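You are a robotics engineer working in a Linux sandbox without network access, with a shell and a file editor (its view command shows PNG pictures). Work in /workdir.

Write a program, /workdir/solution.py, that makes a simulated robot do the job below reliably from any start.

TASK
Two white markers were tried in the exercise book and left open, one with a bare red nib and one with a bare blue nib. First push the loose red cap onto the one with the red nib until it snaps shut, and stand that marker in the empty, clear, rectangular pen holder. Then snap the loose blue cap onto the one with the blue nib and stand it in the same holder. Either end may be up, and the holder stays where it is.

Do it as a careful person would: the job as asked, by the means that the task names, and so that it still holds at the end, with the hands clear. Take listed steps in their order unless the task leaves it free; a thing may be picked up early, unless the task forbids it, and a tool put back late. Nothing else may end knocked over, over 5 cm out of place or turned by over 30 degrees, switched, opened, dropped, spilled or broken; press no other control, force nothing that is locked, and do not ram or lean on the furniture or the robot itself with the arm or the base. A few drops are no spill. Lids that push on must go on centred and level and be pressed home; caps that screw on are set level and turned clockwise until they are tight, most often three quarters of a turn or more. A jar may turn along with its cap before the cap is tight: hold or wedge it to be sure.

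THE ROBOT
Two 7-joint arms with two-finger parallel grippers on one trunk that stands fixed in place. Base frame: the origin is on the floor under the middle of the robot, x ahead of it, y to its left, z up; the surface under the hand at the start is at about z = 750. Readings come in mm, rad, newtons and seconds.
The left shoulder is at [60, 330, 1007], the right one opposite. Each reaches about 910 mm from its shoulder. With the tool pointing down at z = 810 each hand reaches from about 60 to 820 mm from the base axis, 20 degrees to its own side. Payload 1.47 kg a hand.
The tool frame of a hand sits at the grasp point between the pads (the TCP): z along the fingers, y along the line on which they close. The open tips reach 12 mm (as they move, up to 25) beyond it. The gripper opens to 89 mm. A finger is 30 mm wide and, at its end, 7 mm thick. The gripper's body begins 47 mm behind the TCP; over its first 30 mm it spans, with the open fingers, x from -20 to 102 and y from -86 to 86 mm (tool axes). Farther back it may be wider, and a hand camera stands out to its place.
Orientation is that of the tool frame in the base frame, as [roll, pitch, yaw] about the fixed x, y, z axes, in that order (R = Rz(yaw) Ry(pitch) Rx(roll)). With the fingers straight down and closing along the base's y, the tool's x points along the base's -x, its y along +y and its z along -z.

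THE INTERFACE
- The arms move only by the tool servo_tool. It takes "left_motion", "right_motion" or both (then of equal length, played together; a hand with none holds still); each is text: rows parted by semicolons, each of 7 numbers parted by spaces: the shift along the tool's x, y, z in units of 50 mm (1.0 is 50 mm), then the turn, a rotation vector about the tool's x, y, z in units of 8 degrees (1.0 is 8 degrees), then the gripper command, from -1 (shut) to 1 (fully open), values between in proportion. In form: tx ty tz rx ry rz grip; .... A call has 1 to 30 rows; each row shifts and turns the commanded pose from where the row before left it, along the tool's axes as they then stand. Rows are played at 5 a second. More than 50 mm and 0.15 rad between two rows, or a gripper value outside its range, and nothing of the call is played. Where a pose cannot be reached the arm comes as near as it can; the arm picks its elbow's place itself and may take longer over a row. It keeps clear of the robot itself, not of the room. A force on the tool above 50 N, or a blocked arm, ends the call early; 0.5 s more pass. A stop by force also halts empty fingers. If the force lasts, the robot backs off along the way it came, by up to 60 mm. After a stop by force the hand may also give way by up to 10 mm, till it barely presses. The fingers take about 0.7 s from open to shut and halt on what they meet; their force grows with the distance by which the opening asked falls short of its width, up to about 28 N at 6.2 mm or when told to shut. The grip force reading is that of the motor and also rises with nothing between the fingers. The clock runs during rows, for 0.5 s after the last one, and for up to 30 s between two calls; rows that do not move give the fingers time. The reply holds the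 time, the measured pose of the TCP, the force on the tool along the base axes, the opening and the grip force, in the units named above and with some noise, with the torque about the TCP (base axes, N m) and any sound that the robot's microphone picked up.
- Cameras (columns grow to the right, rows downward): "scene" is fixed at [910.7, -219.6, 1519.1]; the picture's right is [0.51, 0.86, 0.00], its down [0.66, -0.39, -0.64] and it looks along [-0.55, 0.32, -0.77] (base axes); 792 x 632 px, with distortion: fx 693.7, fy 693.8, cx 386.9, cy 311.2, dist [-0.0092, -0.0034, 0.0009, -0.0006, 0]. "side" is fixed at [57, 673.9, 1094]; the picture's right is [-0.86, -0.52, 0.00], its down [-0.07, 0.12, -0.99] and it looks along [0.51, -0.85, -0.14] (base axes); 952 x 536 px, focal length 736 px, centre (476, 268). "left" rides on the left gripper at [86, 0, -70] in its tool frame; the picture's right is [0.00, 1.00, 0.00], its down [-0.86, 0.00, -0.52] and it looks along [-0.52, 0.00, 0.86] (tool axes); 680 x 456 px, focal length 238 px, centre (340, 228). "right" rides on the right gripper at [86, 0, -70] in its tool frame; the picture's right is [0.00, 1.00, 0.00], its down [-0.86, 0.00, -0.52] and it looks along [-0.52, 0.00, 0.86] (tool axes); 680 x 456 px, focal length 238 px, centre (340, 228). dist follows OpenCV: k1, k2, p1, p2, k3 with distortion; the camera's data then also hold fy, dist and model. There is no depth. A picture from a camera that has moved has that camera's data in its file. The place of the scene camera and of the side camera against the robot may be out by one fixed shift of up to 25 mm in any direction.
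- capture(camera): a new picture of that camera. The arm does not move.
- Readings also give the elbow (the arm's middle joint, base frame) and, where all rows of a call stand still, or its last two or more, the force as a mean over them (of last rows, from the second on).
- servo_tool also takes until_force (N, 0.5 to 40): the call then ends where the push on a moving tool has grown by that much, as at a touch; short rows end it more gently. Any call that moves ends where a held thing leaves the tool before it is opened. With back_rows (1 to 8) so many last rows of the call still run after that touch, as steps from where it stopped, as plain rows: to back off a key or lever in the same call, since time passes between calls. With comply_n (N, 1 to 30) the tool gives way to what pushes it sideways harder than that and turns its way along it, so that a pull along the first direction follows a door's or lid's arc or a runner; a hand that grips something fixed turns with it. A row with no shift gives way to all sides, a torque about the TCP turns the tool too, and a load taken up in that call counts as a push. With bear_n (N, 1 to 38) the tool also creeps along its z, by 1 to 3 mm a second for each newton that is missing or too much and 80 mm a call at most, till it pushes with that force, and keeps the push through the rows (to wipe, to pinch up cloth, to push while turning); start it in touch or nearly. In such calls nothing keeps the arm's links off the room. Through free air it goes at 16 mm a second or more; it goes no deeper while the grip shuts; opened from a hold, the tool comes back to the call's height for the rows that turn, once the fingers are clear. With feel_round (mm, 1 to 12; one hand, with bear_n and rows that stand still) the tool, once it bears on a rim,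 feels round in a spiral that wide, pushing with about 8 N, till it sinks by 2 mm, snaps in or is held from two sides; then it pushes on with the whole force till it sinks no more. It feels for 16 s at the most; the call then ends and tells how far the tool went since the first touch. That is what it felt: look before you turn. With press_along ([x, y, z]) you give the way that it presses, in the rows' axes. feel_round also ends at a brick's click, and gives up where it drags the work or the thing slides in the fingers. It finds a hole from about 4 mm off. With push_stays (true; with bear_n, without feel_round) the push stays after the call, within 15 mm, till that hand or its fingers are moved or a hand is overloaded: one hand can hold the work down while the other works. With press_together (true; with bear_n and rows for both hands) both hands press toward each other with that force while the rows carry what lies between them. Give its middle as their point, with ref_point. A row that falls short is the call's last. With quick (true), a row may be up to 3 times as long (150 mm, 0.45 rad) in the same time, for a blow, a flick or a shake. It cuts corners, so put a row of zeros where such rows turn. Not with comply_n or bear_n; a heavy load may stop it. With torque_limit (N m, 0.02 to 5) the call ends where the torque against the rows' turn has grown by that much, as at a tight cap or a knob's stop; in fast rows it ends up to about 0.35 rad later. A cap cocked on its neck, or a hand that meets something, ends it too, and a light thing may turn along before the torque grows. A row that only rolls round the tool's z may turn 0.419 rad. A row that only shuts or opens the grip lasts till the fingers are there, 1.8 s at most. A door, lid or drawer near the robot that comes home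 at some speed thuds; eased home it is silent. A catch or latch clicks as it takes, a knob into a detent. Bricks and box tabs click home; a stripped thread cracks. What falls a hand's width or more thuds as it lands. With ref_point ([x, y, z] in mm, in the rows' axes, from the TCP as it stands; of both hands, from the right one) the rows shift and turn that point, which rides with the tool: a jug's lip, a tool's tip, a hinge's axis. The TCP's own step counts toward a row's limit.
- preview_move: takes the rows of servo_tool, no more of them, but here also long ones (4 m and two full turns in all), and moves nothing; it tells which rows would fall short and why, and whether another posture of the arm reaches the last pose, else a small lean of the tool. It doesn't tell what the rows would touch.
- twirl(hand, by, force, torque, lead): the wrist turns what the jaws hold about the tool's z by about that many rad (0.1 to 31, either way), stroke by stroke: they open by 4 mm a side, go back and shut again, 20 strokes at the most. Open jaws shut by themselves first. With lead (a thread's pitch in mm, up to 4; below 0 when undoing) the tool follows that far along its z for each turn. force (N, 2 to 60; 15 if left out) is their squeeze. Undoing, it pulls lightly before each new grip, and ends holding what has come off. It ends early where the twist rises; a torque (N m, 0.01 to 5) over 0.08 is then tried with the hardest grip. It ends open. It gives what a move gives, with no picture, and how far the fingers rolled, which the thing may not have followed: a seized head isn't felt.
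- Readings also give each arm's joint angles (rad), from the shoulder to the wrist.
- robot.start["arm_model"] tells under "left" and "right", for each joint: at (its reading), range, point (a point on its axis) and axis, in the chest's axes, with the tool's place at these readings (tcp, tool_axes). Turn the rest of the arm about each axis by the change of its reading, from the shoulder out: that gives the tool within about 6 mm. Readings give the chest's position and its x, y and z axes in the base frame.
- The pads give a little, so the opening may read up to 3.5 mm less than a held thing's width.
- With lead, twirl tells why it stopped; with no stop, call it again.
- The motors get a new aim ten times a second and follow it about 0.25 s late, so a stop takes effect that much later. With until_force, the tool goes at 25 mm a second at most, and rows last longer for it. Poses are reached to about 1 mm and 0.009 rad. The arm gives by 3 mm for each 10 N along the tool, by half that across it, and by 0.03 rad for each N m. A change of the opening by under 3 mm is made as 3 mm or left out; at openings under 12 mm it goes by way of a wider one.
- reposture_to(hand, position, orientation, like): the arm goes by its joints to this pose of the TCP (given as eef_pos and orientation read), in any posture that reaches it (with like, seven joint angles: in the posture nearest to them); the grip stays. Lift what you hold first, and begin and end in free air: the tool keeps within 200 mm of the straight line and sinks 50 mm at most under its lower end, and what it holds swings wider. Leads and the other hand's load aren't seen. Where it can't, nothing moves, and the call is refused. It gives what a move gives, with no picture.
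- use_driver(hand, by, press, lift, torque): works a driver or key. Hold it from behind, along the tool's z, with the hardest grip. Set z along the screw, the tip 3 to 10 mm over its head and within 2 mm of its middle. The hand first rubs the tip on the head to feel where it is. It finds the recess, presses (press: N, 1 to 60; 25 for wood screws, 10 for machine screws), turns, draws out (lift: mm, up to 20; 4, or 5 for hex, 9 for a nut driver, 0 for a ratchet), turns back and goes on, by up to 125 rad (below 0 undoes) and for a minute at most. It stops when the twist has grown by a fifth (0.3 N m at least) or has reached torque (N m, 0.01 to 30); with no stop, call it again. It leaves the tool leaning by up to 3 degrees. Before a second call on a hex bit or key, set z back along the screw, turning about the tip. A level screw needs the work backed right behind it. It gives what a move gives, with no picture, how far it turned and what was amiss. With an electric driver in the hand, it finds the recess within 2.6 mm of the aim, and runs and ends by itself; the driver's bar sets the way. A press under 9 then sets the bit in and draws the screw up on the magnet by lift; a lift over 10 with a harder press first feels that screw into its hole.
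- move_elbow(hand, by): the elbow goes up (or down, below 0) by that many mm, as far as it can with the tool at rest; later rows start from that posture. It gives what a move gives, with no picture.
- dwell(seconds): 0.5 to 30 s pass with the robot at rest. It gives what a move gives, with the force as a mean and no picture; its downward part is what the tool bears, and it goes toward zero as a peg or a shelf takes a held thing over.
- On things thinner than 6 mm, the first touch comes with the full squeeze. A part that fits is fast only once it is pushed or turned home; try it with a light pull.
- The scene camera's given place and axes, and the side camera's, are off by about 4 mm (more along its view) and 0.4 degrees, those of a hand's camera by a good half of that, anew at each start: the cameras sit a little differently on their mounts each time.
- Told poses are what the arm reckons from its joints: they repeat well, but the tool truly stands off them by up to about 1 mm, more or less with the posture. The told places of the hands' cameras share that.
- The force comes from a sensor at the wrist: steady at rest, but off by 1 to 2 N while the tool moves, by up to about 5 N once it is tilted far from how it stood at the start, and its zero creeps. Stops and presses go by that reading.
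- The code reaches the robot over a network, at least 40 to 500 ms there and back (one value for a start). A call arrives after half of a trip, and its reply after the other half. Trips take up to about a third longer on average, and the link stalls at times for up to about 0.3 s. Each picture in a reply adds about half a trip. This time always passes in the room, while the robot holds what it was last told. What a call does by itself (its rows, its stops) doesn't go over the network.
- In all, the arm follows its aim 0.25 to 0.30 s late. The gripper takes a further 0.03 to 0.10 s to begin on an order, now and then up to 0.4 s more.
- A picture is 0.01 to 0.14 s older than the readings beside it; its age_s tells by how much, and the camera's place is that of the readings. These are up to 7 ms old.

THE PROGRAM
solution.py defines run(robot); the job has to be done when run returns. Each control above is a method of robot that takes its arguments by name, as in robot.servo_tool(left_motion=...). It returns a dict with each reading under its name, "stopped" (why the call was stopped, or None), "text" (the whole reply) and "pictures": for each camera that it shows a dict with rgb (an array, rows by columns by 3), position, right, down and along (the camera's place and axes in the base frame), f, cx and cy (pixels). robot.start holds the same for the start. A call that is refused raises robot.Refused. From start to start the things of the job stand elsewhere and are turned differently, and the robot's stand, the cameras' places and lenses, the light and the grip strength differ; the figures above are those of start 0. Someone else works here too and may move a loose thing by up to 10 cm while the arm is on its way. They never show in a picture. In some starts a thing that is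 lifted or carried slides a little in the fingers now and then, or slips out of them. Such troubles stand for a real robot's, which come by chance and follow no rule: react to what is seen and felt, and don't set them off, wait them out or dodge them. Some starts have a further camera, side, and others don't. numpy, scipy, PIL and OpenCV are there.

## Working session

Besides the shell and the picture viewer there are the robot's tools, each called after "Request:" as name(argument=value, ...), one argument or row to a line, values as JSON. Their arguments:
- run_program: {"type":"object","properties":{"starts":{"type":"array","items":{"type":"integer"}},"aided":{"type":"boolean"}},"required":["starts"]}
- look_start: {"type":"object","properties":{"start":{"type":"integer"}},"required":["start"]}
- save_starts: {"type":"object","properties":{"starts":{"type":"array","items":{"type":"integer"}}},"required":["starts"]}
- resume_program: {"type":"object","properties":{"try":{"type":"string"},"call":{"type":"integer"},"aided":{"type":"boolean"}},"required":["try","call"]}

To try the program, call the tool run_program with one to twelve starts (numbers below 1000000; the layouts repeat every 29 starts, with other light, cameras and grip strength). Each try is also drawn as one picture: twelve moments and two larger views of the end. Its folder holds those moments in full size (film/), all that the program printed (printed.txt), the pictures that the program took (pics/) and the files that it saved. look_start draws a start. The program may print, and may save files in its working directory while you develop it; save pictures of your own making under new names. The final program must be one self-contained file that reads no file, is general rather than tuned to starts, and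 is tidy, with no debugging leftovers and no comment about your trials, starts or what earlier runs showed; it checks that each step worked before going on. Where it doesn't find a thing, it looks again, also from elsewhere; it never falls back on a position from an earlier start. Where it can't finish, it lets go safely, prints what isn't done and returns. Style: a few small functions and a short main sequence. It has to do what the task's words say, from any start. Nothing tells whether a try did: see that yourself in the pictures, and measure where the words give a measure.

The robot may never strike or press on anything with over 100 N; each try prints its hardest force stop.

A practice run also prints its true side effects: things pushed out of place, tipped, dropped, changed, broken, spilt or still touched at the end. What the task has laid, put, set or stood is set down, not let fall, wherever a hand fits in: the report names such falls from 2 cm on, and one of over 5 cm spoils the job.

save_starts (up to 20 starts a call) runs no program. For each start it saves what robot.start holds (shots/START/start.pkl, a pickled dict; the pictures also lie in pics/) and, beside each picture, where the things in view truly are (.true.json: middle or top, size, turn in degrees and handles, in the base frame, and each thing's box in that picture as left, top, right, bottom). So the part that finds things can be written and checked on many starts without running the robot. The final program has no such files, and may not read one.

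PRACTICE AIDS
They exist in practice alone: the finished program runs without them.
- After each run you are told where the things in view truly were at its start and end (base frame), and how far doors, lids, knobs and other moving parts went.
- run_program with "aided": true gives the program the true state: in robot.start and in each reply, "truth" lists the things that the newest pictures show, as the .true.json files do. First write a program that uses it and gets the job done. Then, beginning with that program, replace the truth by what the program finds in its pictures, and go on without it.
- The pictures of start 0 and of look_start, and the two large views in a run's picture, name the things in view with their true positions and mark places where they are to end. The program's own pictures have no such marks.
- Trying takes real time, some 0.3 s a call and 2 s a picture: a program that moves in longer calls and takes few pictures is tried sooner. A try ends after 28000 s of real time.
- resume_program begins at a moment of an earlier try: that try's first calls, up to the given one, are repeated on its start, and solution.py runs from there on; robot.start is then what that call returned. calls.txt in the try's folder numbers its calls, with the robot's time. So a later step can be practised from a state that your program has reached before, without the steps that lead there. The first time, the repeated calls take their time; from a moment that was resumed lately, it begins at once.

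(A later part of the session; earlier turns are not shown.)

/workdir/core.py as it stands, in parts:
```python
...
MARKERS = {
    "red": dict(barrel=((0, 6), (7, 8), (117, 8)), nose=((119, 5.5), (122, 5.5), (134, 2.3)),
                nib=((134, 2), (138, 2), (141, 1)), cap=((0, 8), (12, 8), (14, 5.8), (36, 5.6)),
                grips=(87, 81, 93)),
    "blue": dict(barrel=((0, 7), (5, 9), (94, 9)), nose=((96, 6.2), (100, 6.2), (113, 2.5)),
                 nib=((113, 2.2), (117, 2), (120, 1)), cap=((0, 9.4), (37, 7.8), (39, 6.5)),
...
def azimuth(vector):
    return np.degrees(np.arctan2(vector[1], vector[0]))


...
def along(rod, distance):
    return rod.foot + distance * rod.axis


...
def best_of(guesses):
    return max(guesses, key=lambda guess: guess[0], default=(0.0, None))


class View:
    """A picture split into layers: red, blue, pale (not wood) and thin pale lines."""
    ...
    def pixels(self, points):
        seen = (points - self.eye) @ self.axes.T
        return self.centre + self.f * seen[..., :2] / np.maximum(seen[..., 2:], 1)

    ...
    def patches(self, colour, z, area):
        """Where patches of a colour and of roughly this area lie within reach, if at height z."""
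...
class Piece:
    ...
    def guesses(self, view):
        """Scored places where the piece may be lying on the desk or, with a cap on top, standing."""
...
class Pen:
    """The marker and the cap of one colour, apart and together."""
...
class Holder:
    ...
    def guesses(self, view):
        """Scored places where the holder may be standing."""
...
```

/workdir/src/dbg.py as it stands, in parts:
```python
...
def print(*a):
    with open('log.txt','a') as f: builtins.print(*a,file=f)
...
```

```bash
cd /workdir && cat src/p0_head.py src/p1_see.py
```

```text
"""Snap the loose caps onto two markers and stand the markers in the pen holder.

One hand (steady) stands a marker nib up on the desk.  The other (capper) sets the cap on it,
presses it home and carries the marker by its cap into the holder.  A step that does not
work out raises Trouble; the hands then withdraw, look again and go on from what they find.
Lengths are in mm, angles in degrees and places in the robot's base frame.
"""
from collections import namedtuple
from contextlib import contextmanager, suppress
from functools import cache
from itertools import dropwhile, product

import cv2
import numpy as np
from scipy.spatial.transform import Rotation

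UP = np.array([0.0, 0.0, 1.0])
DESK = 750.0
SAFE = DESK + 165               # hands and their loads travel above this height
PLAY = 15.0                     # the jaws open this much wider than what they take
HOLDER_HALF = np.array([42.0, 27.5])
HOLDER_RIM = DESK + 102

# Outlines as (distance from the marker's rear end or the cap's mouth, radius), and where to grip the barrel.
MARKERS = {
    "red": dict(barrel=((0, 6), (7, 8), (117, 8)), nose=((119, 5.5), (122, 5.5), (134, 2.3)),
                nib=((134, 2), (138, 2), (141, 1)), cap=((0, 8), (12, 8), (14, 5.8), (36, 5.6)),
                grips=(87, 81, 93)),
    "blue": dict(barrel=((0, 7), (5, 9), (94, 9)), nose=((96, 6.2), (100, 6.2), (113, 2.5)),
                 nib=((113, 2.2), (117, 2), (120, 1)), cap=((0, 9.4), (37, 7.8), (39, 6.5)),
                 grips=(70, 66, 74)),
}

Rod = namedtuple("Rod", "foot axis")        # a marker's rear end or a cap's mouth, and its axis
Box = namedtuple("Box", "foot yaw")         # the middle of the holder's bottom, and its long side


class Trouble(Exception):
    """A step did not work out."""


class NoRoom(Trouble):
    """No pose both fits between the things on the desk and is within reach."""


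@contextmanager
def reported():
    """Say which step did not work out, and carry on."""
    try:
        yield
    except Trouble as trouble:
        print(trouble)


# ---------------------------------------------------------------- geometry

def unit(vector):
    return vector / np.linalg.norm(vector)


def heading(angle):
    return np.array([np.cos(np.radians(angle)), np.sin(np.radians(angle)), 0.0])


def azimuth(vector):
    return np.degrees(np.arctan2(vector[1], vector[0]))


def wrap(angle):
    return (angle + 180) % 360 - 180


def at_height(point, z):
    return np.array([point[0], point[1], z], float)


def along(rod, distance):
    return rod.foot + distance * rod.axis


def stands(rod):
    return rod.axis[2] > 0.5


def posture(yaw, tilt=0, roll=0, up=UP):
    """Fingers pointing against `up` with the camera toward yaw, then tipped forward and sideways."""
    lean = Rotation.align_vectors([up], [UP])[0]
    return (lean * Rotation.from_euler("ZXY", [yaw, 180 + roll, tilt], degrees=True)).as_matrix()


@cache
def hand_shape(span):
    """Points that fill a hand around a thing this wide: fingers, links, body, wrist and camera."""
    w = (span + PLAY) / 2
    boxes = [(-15, 15, w, w + 7, 15, 25), (-15, 15, w, w + 14, -15, 15), (-15, 15, w, w + 32, -32, -15),
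             (-12, 12, w, w + 53, -62, -34), (-22, 22, 0, 52, -70, -47), (-38, 38, 0, 52, -160, -70),
             (-50, 50, 0, 50, -290, -160), (-58, -35, 0, 21, -124, -84), (68, 104, 0, 15, -98, -65)]
    half = [point for box in boxes for point in product(
        *(np.linspace(low, high, int((high - low) / 14) + 2) for low, high in zip(box[::2], box[1::2])))]
    return np.vstack([half, np.multiply(half, (1, -1, 1))])


# ---------------------------------------------------------------- seeing

def ramp(values, low, high):
    return np.clip((values - low) / (high - low), 0, 1)


def sample(image, pixels):
    """The image's mean over each row of pixels."""
    return cv2.remap(image, pixels.astype("float32"), None, cv2.INTER_LINEAR).mean(1)


def climb(score, start, steps):
    """Hill-climb with ever finer steps; gives the best score and its parameters."""
    place = np.array(start, float)
    best = score(place)
    for scale in (1, 0.5, 0.25, 0.125):
        for _ in range(15):
            trials = [place + sign * scale * step for step in np.diag(steps) for sign in (1, -1)]
            scores = [score(trial) for trial in trials]
            if max(scores) <= best:
                break
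            best, place = max(scores), trials[np.argmax(scores)]
    return best, place


def best_of(guesses):
    return max(guesses, key=lambda guess: guess[0], default=(0.0, None))


class View:
    """A picture split into layers: red, blue, pale (not wood) and thin pale lines."""

    def __init__(self, picture, eye, axes):
        self.eye, self.axes = eye, axes
        self.f, self.centre = picture["f"], np.array([picture["cx"], picture["cy"]])
        r, g, b = cv2.GaussianBlur(picture["rgb"].astype("float32"), (0, 0), 0.6).transpose(2, 0, 1)
        red = ramp((r - np.maximum(g, b)) / (r + 25), 0.22, 0.52)
        blue = ramp((b - np.maximum(r, g)) / (b + 25), 0.2, 0.5)
        lines = cv2.morphologyEx(ramp((b + 5) / (r + 5), 0.4, 1.2), cv2.MORPH_TOPHAT, np.ones((9, 9)))
        self.layers = {"red": red, "blue": blue, "pale": ramp((b + 5) / (g + 5), 0.6, 1.0),
                       "lines": ramp(lines, 0.03, 0.3)}
        self.lit = (np.maximum(r, b) > 70) | (red + blue > 0.2)
        self.shown = np.ones(r.shape, "uint8")

    def pixels(self, points):
        seen = (points - self.eye) @ self.axes.T
        return self.centre + self.f * seen[..., :2] / np.maximum(seen[..., 2:], 1)

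    def hide(self, corners):
        """Disregard what lies behind a convex body."""
        cv2.fillConvexPoly(self.shown, cv2.convexHull(self.pixels(corners).astype("int32")), 0)

    def wood(self, spots):
        """How much of what lies around each of these spots is the desk's bare wood."""
        around = [radius * heading(angle) for radius in (12, 28) for angle in range(0, 360, 30)]
        wood = np.float32(self.lit & (self.layers["pale"] < 0.5))
        return sample(wood, self.pixels(spots[:, None] + around))

    def patches(self, colour, z, area):
        """Where patches of a colour and of roughly this area lie within reach, if at height z."""
        _, _, stats, middles = cv2.connectedComponentsWithStats((self.layers[colour] > 0.3).astype("uint8"))
        for pixel, count in zip(middles[1:], stats[1:, cv2.CC_STAT_AREA]):
            ray = np.append((pixel - self.centre) / self.f, 1) @ self.axes
            depth = (z - self.eye[2]) / min(ray[2], -1e-3)
            point, size = self.eye + depth * ray, count * (depth / self.f) ** 2 / np.linalg.norm(ray)
            if 250 < point[0] < 800 and abs(point[1]) < 550 and 0.12 < size / area < 3.5:
                yield point

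    def contrast(self, layer, outline, rod):
        """How much more of a layer lies inside a round thing's outline than just around it."""
        across = unit(np.cross(rod.axis, [0.6, 0.4, 1.0]))
        turns = np.linspace(0, 2 * np.pi, 16, endpoint=False)[:, None]
        circle = np.cos(turns) * across + np.sin(turns) * np.cross(rod.axis, across)
        rings = self.pixels(np.array([along(rod, s) + radius * circle for s, radius in outline]))
        low = np.maximum(rings.min((0, 1)).astype(int) - 4, 0)
        high = np.minimum(rings.max((0, 1)).astype(int) + 6, self.lit.shape[::-1])
        if min(high - low) < 9 or np.abs(rings).max() > 3000:
            return 0.0
        fine = np.zeros((high - low)[::-1] * 3, "uint8")
        corners = np.round((rings - low) * 3 + 1).astype("int32")
        for pair in zip(corners, corners[1:]):
            cv2.fillConvexPoly(fine, cv2.convexHull(np.vstack(pair)), 255)
        inside = cv2.resize(fine, high - low, interpolation=cv2.INTER_AREA) / np.float32(255)
        around = cv2.dilate(inside, np.ones((7, 7))) - inside
        window = np.s_[low[1]:high[1], low[0]:high[0]]
        values, shown = self.layers[layer][window], self.shown[window]
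        lit = self.lit[window] * shown
        within = (values * lit * inside).sum() / max((lit * inside).sum(), 0.4 * (shown * inside).sum(), 1)
        without = (values * lit * around).sum() / max((lit * around).sum(), 1)
        return (within - without) / (1 - 0.6 * without)


def camera_place(pictures, told, axes):
    """Where a hand's camera really sits (tool frame), going by the tips of its wide open fingers."""
    edges = [((x, 44.4, 12), (0, -0.6, 0)) for x in range(-12, 13, 4)]
    edges += [((15, y, 12), (0.4, 0, 0.4)) for y in range(46, 51)]
    points, outward = np.vstack([edges, np.multiply(edges, (1, -1, 1))]).transpose(1, 0, 2)
    bright = sum(np.log(picture["rgb"][..., 0].astype("float32") + 20) for picture in pictures)
    shifts = np.mgrid[-7:7:0.5, -7:7:0.5, -11:11:0.6].reshape(3, -1).T @ axes
    view = View(pictures[0], told, axes)
    step = (sample(bright, view.pixels(points + outward - shifts[:, None]))
            - sample(bright, view.pixels(points - outward - shifts[:, None])))
    return told + shifts[step > step.max() - 0.02 * np.ptp(step)].mean(0)


class Piece:
    """A marker or cap.  Its parts are (weight, layer, outline), the coloured one last."""

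    def __init__(self, kind, parts, sure, grips):
        self.kind, self.parts, self.sure, self.grips = kind, parts, sure, grips
        _, self.colour, outline = parts[-1]
        self.name, self.is_cap = f"{self.colour} {kind}", kind == "cap"
        self.radius = max(radius for _, radius in parts[0][2])
        self.length = outline[-1][0]
        self.mark = (outline[0][0] + self.length) / 2
        self.area = (self.length - outline[0][0]) * 2 * outline[0][1]
        self.place = self.seen_in = None

    def span(self, rod, rot):
        """How wide the piece is between jaws that are turned this way."""
        return self.length if abs(rod.axis @ rot[:, 1]) > 0.7 else 2 * self.radius

    def match(self, view, rod):
        """How well all the parts show at this place, from 0 to 1."""
        return np.prod([max(view.contrast(layer, outline, rod), 0.01) ** weight
                        for weight, layer, outline in self.parts])

    def fit(self, view, rod_at, starts, steps):
        def score(numbers):
            return self.match(view, rod_at(numbers))
        best, numbers = climb(score, max(starts, key=score), steps)
        return best, rod_at(numbers)

    def guesses(self, view):
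        """Scored places where the piece may be lying on the desk or, with a cap on top, standing."""
        def lying(p):
            return Rod(at_height(p, DESK + self.radius) - self.mark * heading(p[2]), heading(p[2]))

        for x, y, _ in view.patches(self.colour, DESK + self.radius, self.area):
            for half in (0, 180):
                yield self.fit(view, lying, [(x, y, half + a) for a in range(0, 180, 6)], (2, 2, 2))
        if self.kind != "open marker":
            for x, y, _ in view.patches(self.colour, DESK + self.mark, self.area):
                yield self.fit(view, lambda p: Rod(at_height(p, DESK), UP), [(x, y)], (2, 2))

    def lifted(self, view):
        """Scored places above the desk where a second view's ray to the coloured part meets the first one."""
        mark = along(self.place, self.mark)
        ray = self.seen_in.eye - mark
        for shift in np.outer(range(30), ray / ray[2]):
            for point in view.patches(self.colour, mark[2] + shift[2], self.area):
                gap = np.linalg.norm(point - mark - shift)
                if gap < 6:
                    yield -gap, Rod(self.place.foot + shift, self.place.axis)

    def last_look(self, view):
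        """The piece's place as corrected by a close view; unchanged if it is hidden from there."""
        rod = self.place
        if self.seen_in.wood(at_height(along(rod, self.length / 2), DESK)[None])[0] < 0.3:
            _, seen = best_of(self.lifted(view))
        else:
            sightings = [guess for guess in self.guesses(view) if guess[0] > self.sure]
            _, seen = best_of((score, seen) for score, seen in sightings or [(0, rod)]
                              if seen.axis @ rod.axis > 0.98 and np.linalg.norm(seen.foot - rod.foot) < 12)
        if not seen:
            raise Trouble(f"the {self.name} is no longer where it was")
        return seen


class Pen:
    """The marker and the cap of one colour, apart and together."""

    def __init__(self, colour, barrel, nose, nib, cap, grips):
        self.colour, self.seat = colour, barrel[-1][0]
        body = (0.5, "pale", barrel)
        self.marker = Piece("open marker", (body, (0.3, "pale", nose), (0.2, colour, nib)), 0.33, grips)
        self.cap = Piece("cap", ((1, colour, cap),), 0.6, [22])
        seated = [(self.seat + s, radius) for s, radius in cap]
        self.whole = Piece("capped marker", (body, (0.5, colour, seated)), 0.5, grips)
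        self.snapped = False


class Holder:
    """The clear pen holder, which shows only by its edges."""

    name, sure, place = "pen holder", 0.5, None

    @staticmethod
    def match(view, lines, feet, yaw):
        corners = [heading(yaw) * a * (HOLDER_HALF[0] - 1.5) + heading(yaw + 90) * b * (HOLDER_HALF[1] - 1.5)
                   for a, b in ((1, 1), (1, -1), (-1, -1), (-1, 1))]
        low, high = 2 * UP, (HOLDER_RIM - DESK - 1) * UP
        edges = [(a + z, b + z) for a, b in zip(corners, np.roll(corners, 1, 0)) for z in (low, high, high)]
        edges += [(a + low, a + high) for a in corners]
        points = np.vstack([np.linspace(a, b, 7)[1:-1] for a, b in edges])
        return sample(lines, view.pixels(feet[:, None] + points))

    def guesses(self, view):
        """Scored places where the holder may be standing."""
        lines = view.layers["lines"]
        soft = cv2.GaussianBlur(lines, (0, 0), 2) - cv2.GaussianBlur(lines, (0, 0), 8)
        sharp = soft + lines
        grid = np.mgrid[250:800:5, -400:500:5, DESK:DESK + 1].reshape(3, -1).T
        for yaw in range(0, 180, 10):
            x, y, _ = grid[self.match(view, soft, grid, yaw).argmax()]
            best, p = climb(lambda p: self.match(view, sharp, at_height(p, DESK)[None], p[2])[0],
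                            (x, y, yaw), (3, 3, 4))
            yield best, Box(at_height(p, DESK), p[2])
```

```bash
cd /workdir && cat src/p2_hand.py
```

```text
# ---------------------------------------------------------------- moving

class Hand:
    """One arm with its gripper, its camera and the piece that it holds."""

    def __init__(self, robot, readings, side):
        self.robot, self.readings, self.side = robot, readings, side
        self.sign = 1 if side == "left" else -1
        self.shoulder = np.add(readings["arm_model"][side]["point"][0], readings["chest position"])
        picture = readings["pictures"][side]
        self.eye = (picture["position"] - self.pos) @ self.rot
        self.eye_axes = np.array([picture[key] for key in ("right", "down", "along")]) @ self.rot
        self.grip, self.heard, self.park_x = 1.0, "", 520
        self.piece = None       # what the jaws hold
        self.load = None        # how it sits in them (tool frame)
        self.taken_as = None    # how the hand was turned when it took it

    def read(self, name):
        return np.array(self.readings[f"{self.side}_{name}"], float)

    @property
    def pos(self):
        return self.read("eef_pos")

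    @property
    def rot(self):
        return Rotation.from_euler("xyz", self.read("orientation")).as_matrix()

    @property
    def yaw(self):
        return azimuth(self.rot[:, 1]) + 90

    @property
    def carried(self):
        return Rod(self.pos + self.rot @ self.load.foot, self.rot @ self.load.axis)

    def bearing(self, point):
        return azimuth(point - self.shoulder)

    def distance(self, point):
        return np.linalg.norm((point - self.shoulder)[:2])

    @staticmethod
    def wrist(pos, rot):
        return pos - 247 * rot[:, 2]

    def points(self, pos, rot, span=18):
        """Points that fill the hand, its load and the underside of the forearm at a pose."""
        load = [along(self.load, s) for s in np.linspace(0, self.piece.length, 12)] if self.piece else []
        wrist = self.wrist(pos, rot)
        arm, across = Rod(wrist, unit(self.shoulder - wrist)), heading(self.bearing(wrist) + 90)
        forearm = [along(arm, s) + side * across - 40 * UP for s in range(0, 200, 30) for side in (-50, 0, 50)]
        return np.vstack([pos + np.vstack([hand_shape(span), *load]) @ rot.T, forearm])

    def raised(self, pos, *rots):
        """The place at or above pos from which nothing hangs below the safe height."""
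        return pos + UP * max(0, *(SAFE - self.points(pos, rot)[:, 2].min() for rot in rots))

    def pose_for(self, rod, yaw):
        """The pose that stands the load at rod; the fingers never point upward for it."""
        tilt = np.degrees(np.arctan2(self.load.axis[0], -self.load.axis[2]))
        rot = posture(yaw, min(tilt, 90), up=rod.axis)
        return rod.foot - rot @ self.load.foot, rot

    def turns(self, pos, rot, count):
        """Orientations on the way to a pose, turning the way round that the wrist allows."""
        middle = self.bearing(self.pos) + self.sign * np.degrees(self.read("joint angles")[6]) / 2
        first = middle + wrap(self.yaw - middle)
        last = self.bearing(pos) + wrap(azimuth(rot[:, 1]) + 90 - self.bearing(pos))
        tipped = posture(first).T @ self.rot
        rest = Rotation.from_matrix(tipped.T @ posture(last).T @ rot).as_rotvec()
        count = max(count, int((np.radians(abs(last - first)) + np.linalg.norm(rest)) / 0.14) + 1)
        return [posture(first + (last - first) * t) @ tipped @ Rotation.from_rotvec(rest * t).as_matrix()
                for t in np.linspace(0, 1, count + 1)]

    def rows(self, pos, rot, step):
        """Rows of at most `step` mm that lead straight to a pose."""
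        if self.spare_reach(pos, rot) < 0:
            raise Trouble(f"the {self.side} hand does not reach that far")
        rots = self.turns(pos, rot, int(np.linalg.norm(pos - self.pos) / step) + 1)
        shift = (pos - self.pos) / (len(rots) - 1)
        return [[*(shift @ a / 50), *(Rotation.from_matrix(a.T @ b).as_rotvec(degrees=True) / 8)]
                for a, b in zip(rots, rots[1:])]

    def motion(self, rows):
        return {f"{self.side}_motion": ";".join(" ".join(f"{v:.5f}" for v in (*row, self.grip)) for row in rows)}

    def spare_reach(self, pos, rot):
        """How much farther the arm could stretch at a pose."""
        wrist = self.wrist(pos, rot) - self.shoulder
        return 646 - np.linalg.norm(wrist - 76 * unit(wrist - (wrist @ rot[:, 2]) * rot[:, 2]))

    def gets_to(self, pos, rot):
        """Whether the robot's preview reaches a pose."""
        rows = self.rows(pos, rot, 100)
        rows = rows if len(rows) <= 30 else np.add(rows[:len(rows) // 2 * 2:2], rows[1::2])
        return f"{self.side} hand would fall short" not in self.call("preview_move", **self.motion(rows))

    def call(self, tool, **arguments):
        try:
            reply = getattr(self.robot, tool)(**arguments)
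        except self.robot.Refused as refusal:
            raise Trouble(refusal) from refusal
        self.readings.update(reply)
        self.heard += str(reply.get("heard", ""))
        self.check_load()
        return reply

    def play(self, rows, **options):
        """Play rows; gives True if a touch that was asked for ended them."""
        for first in range(0, len(rows), 30):
            reply = self.call("servo_tool", **self.motion(rows[first:first + 30]), **options)
            if reply["stopped"] and options and "as was asked" in reply["stopped"]:
                return True
            if reply["stopped"]:
                raise Trouble(reply["stopped"])
        return False

    def check_load(self):
        if self.piece and self.read("opening") < 8:
            piece, self.piece = self.piece, None
            piece.place = Rod(at_height(self.pos, DESK), UP)
            raise Trouble(f"the {piece.name} slipped out of the {self.side} hand")

    def shift(self, step):
        self.play([[*(step @ self.rot / 50), 0, 0, 0]])

    def move(self, pos, rot=None):
        """Move through free air, slowly if something is held."""
        self.play(self.rows(pos, self.rot if rot is None else rot, 12 if self.piece else 40) + [[0] * 6])
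        if np.linalg.norm(self.pos - pos) > 12:
            raise Trouble(f"the {self.side} hand fell short")

    def feel(self, pos, rot=None, step=5, force=6):
        """Move gently; gives True if something was touched on the way."""
        return self.play(self.rows(pos, self.rot if rot is None else rot, step), until_force=force)

    def approach(self, pos, rot=None):
        """Move gently to a pose near the desk; only a touch just short of it is put up with."""
        if self.feel(pos, rot):
            self.shift(2 * UP)
        if np.linalg.norm(self.pos - pos) > 10:
            raise Trouble(f"the {self.side} hand met something on its way")

    def travel(self, pos, rot):
        """Go up, across at the safe height and, with the elbow raised, gently down to a pose."""
        rots = self.turns(pos, rot, 4)
        start, above = self.raised(self.pos, *rots), self.raised(pos, rot)
        if start[2] > self.pos[2] + 2:
            self.move(start)
        self.move(self.raised(pos, *rots), rot)
        self.call("move_elbow", hand=self.side, by=400)
        if self.pos[2] > above[2] + 3:
            self.move(above, rot)
        if above[2] > pos[2]:
            sagging = self.read("elbow")[2] < self.shoulder[2] or self.read("joint angles")[5] < 0
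            if sagging and self.wrist(pos, rot)[2] < DESK + 120:
                raise Trouble(f"the {self.side} arm hangs too low to go down to the desk")
            self.approach(pos, rot)

    def park(self):
        self.travel(np.array([self.park_x, self.sign * 330, SAFE + 45]), posture(-self.sign * 60))

    def jaws(self, opening):
        self.grip = opening / 44.5 - 1
        self.play([[0] * 6])

    def grab(self, piece, rod):
        """Shut the jaws on a piece, which they square up and bring into their middle."""
        span = piece.span(rod, self.rot)
        self.jaws(0)
        if abs(self.read("opening") + 1 - span) > 5:
            self.jaws(span + PLAY)
            raise Trouble(f"the {self.side} hand did not get hold of the {piece.name}")
        axis = unit(rod.axis @ self.rot * ((0, 1, 0) if span == piece.length else (1, 0, 1)))
        middle = (along(rod, piece.length / 2) - self.pos) @ self.rot * (1, 0, 1)
        self.load = Rod(middle - piece.length / 2 * axis, axis)
        self.piece, self.taken_as, piece.place = piece, self.rot, None

    def release(self):
        """Open the jaws a little; gives the piece that they held."""
        piece, self.piece = self.piece, None
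        piece.place = self.carried
        self.jaws(self.read("opening") + 1 + PLAY)
        return piece

    def seek(self, way):
        """Bear lightly on a rim and feel round for the way in."""
        with suppress(Trouble):     # the search always ends in a stop
            self.play([[0] * 6] * 2, bear_n=8, feel_round=5, press_along=(way @ self.rot).tolist())

    def press(self, way):
        """Push on in small steps, giving way sideways, until a snap is heard; then back off."""
        unloaded, gone = self.read("wrist_force"), 0
        with suppress(Trouble):     # the jolt of the snap may trip the force stop
            while "snap" not in self.heard and gone < 35:
                force = self.read("wrist_force") - unloaded
                if -force @ way > 44:
                    break
                gone += 0.9
                self.shift(0.9 * way + 0.12 * (force - (force @ way) * way))
        self.shift(-(gone + 15) * way)

    def picture(self):
        return self.call("capture", camera=self.side)["pictures"][self.side]

    def gauge_camera(self):
        pictures = self.robot.start["pictures"][self.side], self.picture()
        self.eye = camera_place(pictures, self.eye, self.eye_axes)

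    def look(self):
        return View(self.picture(), self.pos + self.rot @ self.eye, self.eye_axes @ self.rot.T)

    def hover(self, point):
        """Bring the camera straight over a point, or as near as the arm reaches."""
        yaw = self.bearing(point)
        reach = np.clip(self.distance(point) - 57, 280, 690)
        if not self.piece:
            self.jaws(89)
        self.travel(at_height(self.shoulder + reach * heading(yaw), SAFE + 45), posture(yaw, 20))

    def refit(self, views):
        """Correct how the load sits in the jaws from these views; gives the change."""
        before, pos, rot, piece = self.carried, self.pos, self.rot, self.piece
        for view in views:
            near = np.copysign([piece.radius - 1, piece.radius + 8], (view.eye - pos) @ rot[:, 1])
            view.hide(pos + np.array(list(product((-16, 16), near, (-40, 25)))) @ rot.T)

        def slid(p):
            axis = Rotation.from_rotvec(2 * p[2] * rot[:, 1], degrees=True).apply(before.axis)
            return Rod(along(before, piece.mark) + rot @ (p[0], 0, p[1]) - piece.mark * axis, axis)

        def score(p):
            rod = slid(p)
            seen = sum(weight * view.contrast(layer, outline, rod)
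                       for view in views for weight, layer, outline in piece.parts)
            return seen / len(views) - 0.002 * np.linalg.norm(p)

        shifts = range(-15, 16, 3)
        best, slide = climb(score, max(product(shifts, shifts, range(-15, 16, 5)), key=score), (1.5, 1.5, 1.5))
        if best < 0.35:
            raise Trouble(f"the {piece.name} is not seen in the {self.side} hand")
        rod = slid(slide)
        self.load = Rod((rod.foot - pos) @ rot, rod.axis @ rot)
        return np.linalg.norm(slide)
```

```bash
cd /workdir && cat src/p3_job.py
```

```text
# ---------------------------------------------------------------- the job

def grip_standing(cap, yaw, tilt):
    """The pose that takes a standing cap with the fingertips 14 mm above its mouth."""
    rot = posture(yaw, tilt, up=cap.axis)
    height = 14 + 11 * np.cos(np.radians(tilt)) + 15 * abs(np.sin(np.radians(tilt)))
    return along(cap, height) - 14 * rot[:, 2], rot


def grip_lying(rod, spot, skew, tilt, roll):
    """The pose that takes a lying piece with the fingertips just clear of the desk."""
    rot = posture(azimuth(rod.axis) + skew, tilt, roll)
    return at_height(along(rod, spot) - 18 * rot[:, 2], DESK + 1.5 - (hand_shape(17) @ rot[2]).min()), rot


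def grips(piece, makeshift=False):
    """Ways to take a piece from the desk, as (cost, pos, rot); makeshift ones cannot stand it upright."""
    rod = piece.place
    if stands(rod):
        for yaw, tilt in product(range(-180, 180, 15), (0, 15, -15, 30, -30)):
            yield abs(tilt) / 7 + abs(yaw) / 60, *grip_standing(rod, yaw, tilt)
    elif makeshift:
        ways = list(product((0.2, 0.5, 0.7), (0, 180), (0, 12, -12)))
        ways += [(0.5, skew, 0) for skew in (90, -90) if piece.is_cap]
        for (part, skew, roll), tilt in product(ways, range(-45, 46, 15)):
            cost = abs(tilt) / 10 + abs(roll) / 3 + 10 * abs(part - 0.5)
            yield cost, *grip_lying(rod, part * piece.length, skew, tilt, roll)
    else:
        tilts = (-30,) if piece.is_cap else (0, 8, 16)
        for (rank, spot), tilt, roll, skew in product(enumerate(piece.grips), tilts, (0, 7, -7), (0, 10, -10)):
            cost = (rank + abs(roll) + abs(skew)) / 2 + abs(tilt) / 3
            yield cost, *grip_lying(rod, spot, skew, tilt, roll)


class Job:
    """What is known of the desk, and the steps of the work."""

    def __init__(self, robot):
        readings = dict(robot.start)
        self.hands = [Hand(robot, readings, side) for side in ("right", "left")]
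        self.steady, self.capper = self.hands
        self.pens = [Pen(colour, **shape) for colour, shape in MARKERS.items()]
        self.holder = Holder()
        self.bare = []          # free spots of the desk
        self.filled = []        # where caps stand out of the holder, from its foot
        self.chosen = []        # poses that were tried for the pen in hand
        self.patience = 0       # attempts that are left for it

    def survey(self):
        """Look over the desk with both hands, after gauging their cameras."""
        views = []
        for hand in self.hands:
            hand.park()
        for hand in self.hands:
            hand.hover(np.array([540, hand.sign * 100, DESK]))
            hand.gauge_camera()
            views.append(hand.look())
            hand.park()
        for thing in [self.holder] + [piece for pen in self.pens for piece in (pen.marker, pen.cap)]:
            score, place = best_of(guess for view in views for guess in thing.guesses(view))
            if score > 0.7 * thing.sure:
                thing.place = place
        grid = np.mgrid[320:700:20, -300:301:20, DESK:DESK + 1].reshape(3, -1).T
        self.bare = grid[np.maximum(*(view.wood(grid) for view in views)) > 0.95]
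        for hand in self.hands:
            hand.park_x = min(self.bare[:, 0], default=400) + 140
        if sum(pen.marker.place.foot[1] - pen.cap.place.foot[1]
               for pen in self.pens if pen.marker.place and pen.cap.place) > 0:
            self.capper, self.steady = self.hands

    def find(self, thing):
        """Look where a thing was last, then all over the desk, until it is seen from close by."""
        spots = [np.array([x, y, DESK]) for x in (520, 400, 650) for y in (0, 200, -200)]
        for spot in ([self.middle(thing, thing.place)] if thing.place else []) + spots:
            for _ in range(2):
                view = self.look_at(spot)
                score, place = best_of(thing.guesses(view))
                if score < 0.6 * thing.sure:
                    break
                looked_at, spot = spot, self.middle(thing, place)
                if score > thing.sure and np.linalg.norm(spot - looked_at) < 70:
                    thing.place, thing.seen_in = place, view
                    return place
        self.patience -= 8
        raise Trouble(f"the {thing.name} is not found")

    @staticmethod
    def middle(thing, place):
        return at_height(along(place, thing.length / 2) if isinstance(place, Rod) else place.foot, DESK)

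    def other(self, hand):
        return self.hands[hand is self.hands[0]]

    def look_at(self, spot):
        """A view from above by the handier hand; the other keeps out of its way."""
        hand = min(self.hands, key=lambda h: h.distance(spot) + 300 * bool(h.piece))
        self.clear_away(self.other(hand))
        hand.hover(spot)
        return hand.look()

    @staticmethod
    def clear_away(hand):
        if hand.sign * hand.pos[1] < 320 or hand.pos[2] < SAFE:
            hand.park()

    def room(self, points, but=None):
        """The least distance from these points to the holder and to the pieces."""
        box, points = self.holder.place, np.asarray(points)
        local = np.abs((points - box.foot) @ np.column_stack([heading(box.yaw), heading(box.yaw + 90)]))
        outside = np.column_stack([local - HOLDER_HALF, points[:, 2] - HOLDER_RIM])
        room = np.linalg.norm(np.maximum(outside, 0), axis=1).min()
        rods = [(piece.place, piece.length) for pen in self.pens for piece in (pen.marker, pen.cap, pen.whole)
                if piece.place and piece is not but]
        rods += [(Rod(box.foot + top - 40 * UP, UP), 60) for top in self.filled]
        for rod, length in rods:
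            nearest = along(rod, np.clip((points - rod.foot) @ rod.axis, 0, length)[:, None])
            room = min(room, np.linalg.norm(points - nearest, axis=1).min() - 9)
        return room

    def choose(self, hand, options, wanted, but=None):
        """Of (cost, pos, rot) options, the cheapest reachable pose with about `wanted` mm of room."""
        rated = []
        for cost, pos, rot in options:
            twist = wrap(azimuth(rot[:, 1]) + 90 - hand.bearing(pos))
            ways_out = hand.raised(pos, rot), pos - 60 * rot[:, 2]
            if abs(twist) < 171 and min(hand.spare_reach(point, rot) for point in ways_out) > 14:
                room = self.room(hand.points(pos, rot, but.span(but.place, rot) if but else 18), but)
                tried = sum(np.linalg.norm(pos - p) < 30 and np.linalg.norm(rot - r) < 0.2
                            for p, r in self.chosen[-8:])
                if room > wanted / 8:
                    rated.append((cost + 12 * tried - min(room, wanted), pos, rot))
        for _, pos, rot in sorted(rated, key=lambda option: option[0])[:20]:
            if hand.gets_to(hand.raised(pos, rot), rot):
                self.chosen.append((pos, rot))
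                return pos, rot
        raise NoRoom(f"the {hand.side} hand has no room")

    def take(self, hand, piece, options):
        """Lift a piece by the best of these grips, after a last look from just above it."""
        self.clear_away(self.other(hand))
        rod, (pos, rot) = piece.place, self.choose(hand, options, 14, piece)
        hand.jaws(piece.span(rod, rot) + PLAY)
        hand.travel(pos + 35 * UP, rot)
        seen = piece.last_look(hand.look())
        shift = along(seen, piece.grips[0]) - along(rod, piece.grips[0])
        shift += 3 * UP * (shift[2] > 1)    # the fingertips keep off whatever it lies on
        hand.approach(pos + shift + 30 * UP)
        hand.approach(pos + shift, rot)
        hand.grab(piece, seen)
        hand.move(hand.raised(hand.pos, rot))

    def pick(self, hand, piece):
        """Take a piece so that it can be stood upright; one that lies badly is only moved elsewhere."""
        with suppress(NoRoom):
            return self.take(hand, piece, grips(piece))
        self.empty_hands()
        for helper in sorted(self.hands, key=lambda h: h.distance(piece.place.foot)):
            with suppress(NoRoom):
                self.take(helper, piece, grips(piece, makeshift=True))
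                break
        self.empty_hands()
        raise Trouble(f"the {piece.name} lay badly")

    def set_down(self, hand, options):
        """Lower the hand's load to the desk in the best of these poses; the other hand makes way."""
        pos, rot = self.choose(hand, options, 38)
        other = self.other(hand)
        crowding = 160 - other.sign * (other.pos[1] - pos[1])
        if crowding > 0:
            other.move(other.pos + crowding * other.sign * heading(90))
        hand.travel(pos + 25 * UP, rot)
        if not hand.feel(pos - 18 * UP, step=1.5, force=4):
            raise Trouble(f"the {hand.piece.name} did not touch the desk")

    def lay_down(self, hand):
        """Put the hand's load on an open spot of the desk, the same side up as it was taken."""
        ends = [hand.taken_as @ along(hand.load, s) for s in (0, hand.piece.length)]
        axis, options = unit(ends[1] - ends[0]), []
        home = hand.park_x, 130 * (self.capper if hand.piece.is_cap else self.steady).sign, DESK
        height = DESK - min(end[2] for end in ends) + hand.piece.radius * (axis[2] < 0.5)
        for spot, yaw in product(self.bare, (90, -90)):
            rot = posture(yaw) @ posture(azimuth(axis)).T @ hand.taken_as
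            next_grip = spot, spot + 110 * heading(yaw) + 50 * UP
            cost = np.linalg.norm((spot - home) / (4, 8, 1)) - min(self.room(next_grip), 130) / 4
            options.append((cost, at_height(spot, height), rot))
        self.clear_away(self.other(hand))
        self.set_down(hand, options)
        self.find(hand.release())

    def empty_hands(self):
        for hand in self.hands:
            if hand.piece:
                self.lay_down(hand)

    def stand_up(self, hand):
        """Stand the hand's load on a free spot of the desk that the other hand reaches too."""
        options = []
        for spot, turn in product(self.bare, range(36, 85, 12)):
            pos, rot = hand.pose_for(Rod(spot + 2 * UP, UP), hand.bearing(spot) - hand.sign * turn)
            cost = (spot[0] - hand.park_x) ** 2 / 1000 + abs(spot[1]) / 20 + (turn - 64) ** 2 / 40
            if self.capper.distance(spot) < 610 and hand.distance(hand.wrist(pos, rot)) > 345:
                top = pos + rot @ along(hand.load, hand.piece.length)
                options.append((cost - min(self.room([top]), 100) / 2, pos, rot))
        self.set_down(hand, options)

    def prepare(self, pen):
        """Find the pieces of a pen, empty the hands and stand a lying cap on its mouth."""
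        for piece in [pen.whole] if pen.snapped else [pen.cap, pen.marker]:
            if all(hand.piece is not piece for hand in self.hands):
                self.find(piece)
        self.empty_hands()
        if not pen.snapped and not stands(pen.cap.place):
            self.pick(self.capper, pen.cap)
            self.stand_up(self.capper)
            if not stands(self.find(self.capper.release())):
                raise Trouble(f"the {pen.cap.name} fell over")

    def put_cap_on(self, pen, yaw):
        """Line the cap up with the nib, slide it on and press it home."""
        def gap():
            return (capper.carried.foot - marker.foot) @ marker.axis - pen.seat

        steady, capper = self.steady, self.capper
        for _ in range(3):
            marker = steady.carried
            beside = along(marker, pen.marker.length + 22) - 15 * heading(yaw)
            capper.travel(*capper.pose_for(Rod(beside, marker.axis), yaw))
            views = capper.look(), steady.look()
            if max(steady.refit(views), capper.refit(views)) < 5:
                break
        marker = steady.carried
        if -steady.load.foot[0] / steady.load.axis[0] > pen.seat - 16:
            raise Trouble(f"the {pen.marker.name} has slid in the fingers")
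        capper.move(*capper.pose_for(Rod(along(marker, pen.marker.length + 8), marker.axis), yaw))
        capper.heard = ""
        capper.feel(*capper.pose_for(Rod(along(marker, pen.seat - 8), marker.axis), yaw), step=1.5, force=8)
        if gap() > 9:
            capper.seek(-marker.axis)
        if gap() > 9:
            raise Trouble(f"the {pen.cap.name} does not slide over the nib")
        top = along(marker, pen.seat + gap() + pen.cap.length)
        capper.release()
        pen.cap.place = None
        with reported():
            capper.move(capper.pos + 42 * marker.axis)
            if "snap" not in capper.heard:
                capper.move(top + 40 * marker.axis, posture(yaw, up=marker.axis))
                capper.jaws(0)
                capper.feel(top + 15 * marker.axis, step=1.5, force=5)
                capper.press(-marker.axis)
        if "snap" in capper.heard:
            pen.snapped, steady.piece = True, pen.whole

    def grip_by_cap(self, pen, marker, yaw):
        """The pose that takes a standing marker by its cap, the more tipped the farther the holder is."""
        tilt = np.clip((self.capper.distance(self.holder.place.foot) - 500) / 5, 15, 45)
        return grip_standing(Rod(along(marker, pen.seat), marker.axis), yaw, tilt)

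    def hand_over(self, pen, yaw):
        """Take the standing marker by its cap; a cap that has not snapped is taken off again."""
        steady, capper = self.steady, self.capper
        marker = steady.carried
        pos, rot = self.grip_by_cap(pen, marker, yaw)
        capper.jaws(2 * pen.cap.radius + PLAY)
        capper.travel(pos + 40 * marker.axis, rot)
        capper.approach(pos)
        if not pen.snapped:
            capper.grab(pen.cap, Rod(along(marker, pen.seat), marker.axis))
            capper.move(pos + 40 * marker.axis)
            raise Trouble(f"the {pen.cap.name} did not snap shut")
        capper.grab(pen.whole, marker)
        steady.release()
        pen.whole.place = None
        steady.move(steady.pos - 60 * steady.rot[:, 2])

    def slot(self):
        """Where in the holder the next marker stands, and how it leans into its corner."""
        box = self.holder.place
        away = -self.filled[0] if self.filled else box.foot - self.capper.shoulder
        end, side = (np.copysign(1, away @ heading(a)) * heading(a) for a in (box.yaw, box.yaw + 90))
        return box.foot + 20 * end, unit(99 * UP + 10 * end + 14 * side)

    def stand_in_holder(self, pen):
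        """Lower the marker to the holder's floor, lean it into a corner and let go."""
        capper, watcher = self.capper, self.steady
        foot, _ = self.slot()
        over = Rod(at_height(foot, SAFE), UP)
        _, rot = self.choose(capper, [(abs(turn) / 10, *capper.pose_for(over, capper.bearing(foot) + turn))
                                      for turn in range(-60, 61, 15)], 8)
        self.clear_away(watcher)
        capper.travel(*capper.pose_for(over, azimuth(rot[:, 1]) + 90))
        yaw = watcher.bearing(foot) - watcher.sign * 50
        watcher.jaws(89)
        watcher.travel(at_height(foot - 160 * heading(yaw), SAFE + 60), posture(yaw, 70))
        above, beside = capper.look(), watcher.look()
        capper.refit([beside])
        score, box = best_of(guess for view in (above, beside) for guess in self.holder.guesses(view))
        if score < 0.7 * self.holder.sure or np.linalg.norm(box.foot - self.holder.place.foot) > 25:
            raise Trouble("the holder is no longer where it was")
        self.holder.place = box
        (foot, lean), yaw = self.slot(), capper.yaw
        capper.move(*capper.pose_for(Rod(at_height(foot, SAFE), UP), yaw))
        capper.approach(*capper.pose_for(Rod(foot + 35 * UP, UP), yaw))
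        if not capper.feel(*capper.pose_for(Rod(foot - 12 * UP, UP), yaw), step=1.5, force=3):
            raise Trouble(f"the {pen.whole.name} did not reach the holder's floor")
        capper.feel(*capper.pose_for(Rod(capper.carried.foot + 2 * UP, lean), yaw), step=2, force=4)
        capper.release()
        capper.move(capper.pos + 50 * lean)

    def in_holder(self, pen):
        """Whether two views agree that this pen's cap stands out of the holder."""
        foot = self.holder.place.foot
        views = [self.look_at(foot + side * heading(90)) for side in (-40, 40)]
        for a, b in product(*(view.patches(pen.colour, DESK + pen.whole.mark, pen.cap.area) for view in views)):
            top = (a + b) / 2 - foot
            if np.linalg.norm(a - b) < 18 and np.linalg.norm(top[:2]) < 70:
                pen.whole.place = None
                self.filled.append(top)
                return True
        return False

    def cap_marker(self, pen):
        """Get the marker into the capper's hand with its cap on, from however the pieces lie."""
        steady, capper = self.steady, self.capper
        self.prepare(pen)
        if pen.snapped and stands(pen.whole.place):
            ways = [(abs(yaw) / 20, *self.grip_by_cap(pen, pen.whole.place, yaw)) for yaw in range(-180, 180, 15)]
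            return self.take(capper, pen.whole, ways)
        self.pick(steady, pen.whole if pen.snapped else pen.marker)
        if not pen.snapped:
            self.pick(capper, pen.cap)
        steady.check_load()
        self.stand_up(steady)
        yaw = steady.yaw + steady.sign * 120
        if not pen.snapped:
            self.put_cap_on(pen, yaw)
        self.hand_over(pen, yaw)

    def withdraw(self):
        """Park both hands; a second round finishes what a slip or a stop has cut short."""
        for hand in (self.capper, self.steady) * 2:
            with reported():
                hand.check_load()
                self.clear_away(hand)

    def finish(self, pen):
        """Cap one marker and stand it in the holder; gives True once it is seen there."""
        self.chosen, self.patience = [], 25
        while self.patience > 0:
            self.patience -= 1
            with reported():
                if len(self.bare) == 0:
                    self.survey()
                self.find(self.holder)
                if pen.snapped and not any(hand.piece for hand in self.hands) and self.in_holder(pen):
                    return True
                if self.capper.piece is not pen.whole:
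                    self.cap_marker(pen)
                self.stand_in_holder(pen)
            self.withdraw()
        return False

    def let_go(self):
        """Put down whatever is still held, and get the hands clear."""
        for _ in range(3):
            with reported():
                self.empty_hands()
            self.withdraw()


def run(robot):
    job = Job(robot)
    undone = list(dropwhile(job.finish, job.pens))
    job.let_go()
    for pen in undone:
        state = "is capped but was not seen standing" if pen.snapped else "is neither capped nor"
        print(f"Not done: the {pen.colour} marker {state} in the holder.")
```

View /workdir/runs/037_start114/film.png

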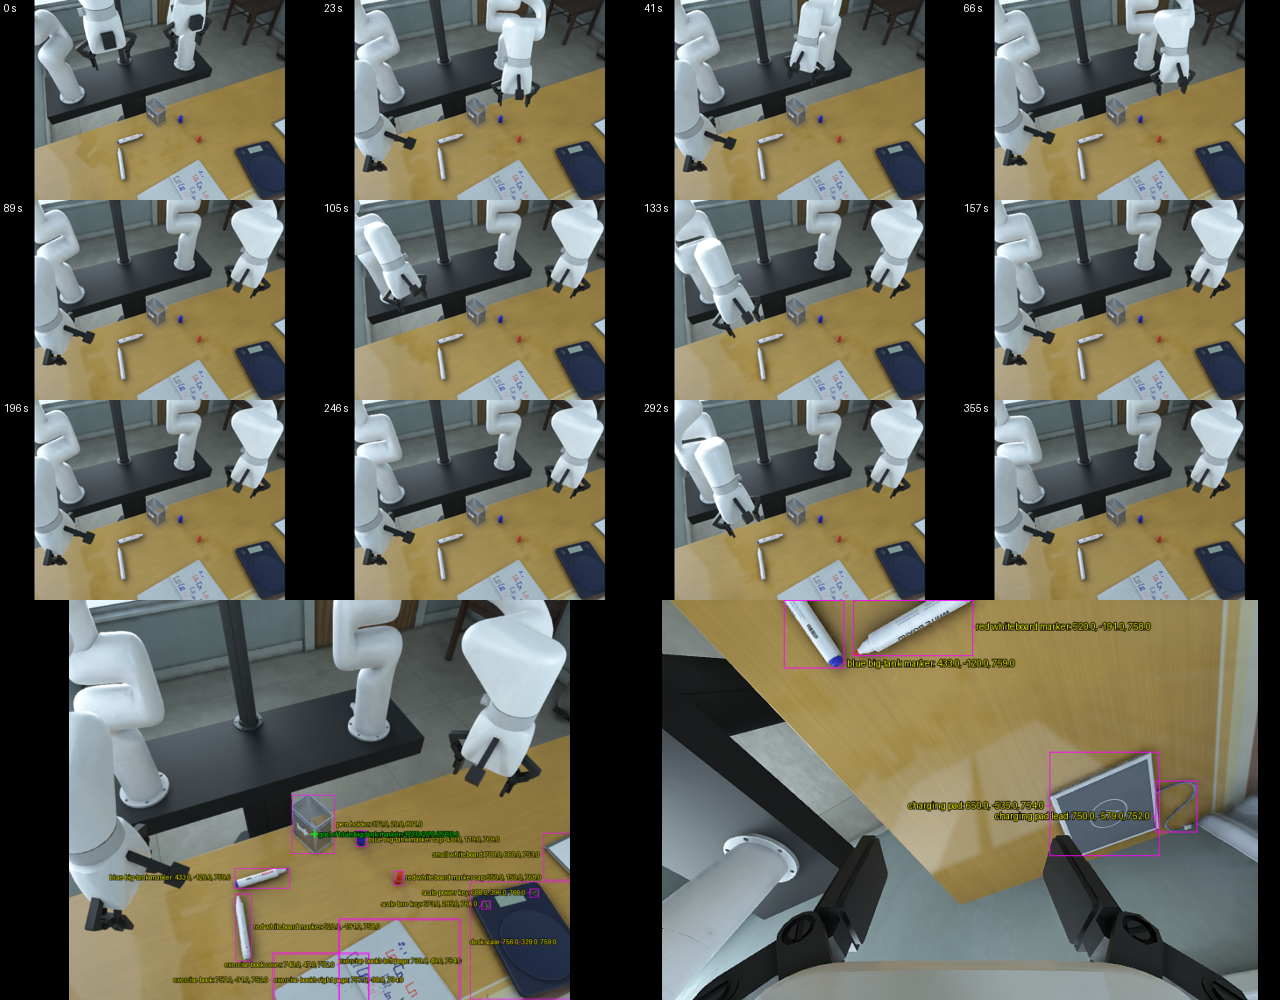

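```bash
cd /workdir && cat > d114.py <<'EOF'
import json,cv2,glob,pickle,numpy as np
from core import *
np.set_printoptions(precision=1,suppress=True)
def load(n):
    j=json.load(open(n[:-4]+'.json')); j['rgb']=cv2.imread(n)[...,::-1]
    return View(j,np.array(j['position']),np.array([j[k] for k in('right','down','along')])),j
m=Pen('red',**MARKERS['red']).marker
for n in sorted(glob.glob('runs/037_start114/pics/*_right.png'))[:12]:
    v,j=load(n)
    ps=list(v.patches('red',758,m.area))
    s,r=best_of(m.guesses(v))
    print(n[-13:],v.eye,len(ps),'%.2f'%s, None if r is None else (along(r,70),azimuth(r.axis).round()))
    near=[p for p in ps if np.linalg.norm(p[:2]-(520,-191))<90]
    print('    near',near, v.pixels(np.array([[520,-191,758.]])))
EOF
python3 d114.py
```

```text
000_right.png [ 285.7 -125.  1212.2] 0 0.00 None
    near [] [[309.1 213.2]]
010_right.png [ 539.5 -101.  1056. ] 0 0.00 None
    near [] [[398.  227.8]]
011_right.png [ 539.5 -101.  1056. ] 0 0.00 None
    near [] [[398.  227.8]]
041_right.png [ 519.4 -192.3 1054.8] 0 0.00 None
    near [] [[340.8 178.7]]
045_right.png [ 519.5   -1.  1055.3] 0 0.00 None
    near [] [[456.6 266.2]]
060_right.png [ 519.4 -187.9 1055.2] 0 0.00 None
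    near [] [[343.2 181.5]]
065_right.png [ 520.  -200.9 1055.1] 0 0.00 None
    near [] [[332.7 179. ]]
070_right.png [ 401.1   -1.  1054.4] 0 0.00 None
    near [] [[514.2 217.7]]
085_right.png [ 400.8 -201.  1054.8] 1 0.52 (array([ 519.3, -193.1,  758. ]), np.float64(172.0))
    near [array([ 454.4, -184.3,  758. ])] [[369.7  75.7]]
090_right.png [ 516.7 -191.3 1056.1] 0 0.00 None
    near [] [[341.4 180.2]]
095_right.png [ 651.2   -1.8 1053.9] 0 0.00 None
    near [] [[413.5 331.3]]
109_right.png [ 519.6 -187.5 1055.2] 0 0.00 None
    near [] [[343.7 182.2]]
```

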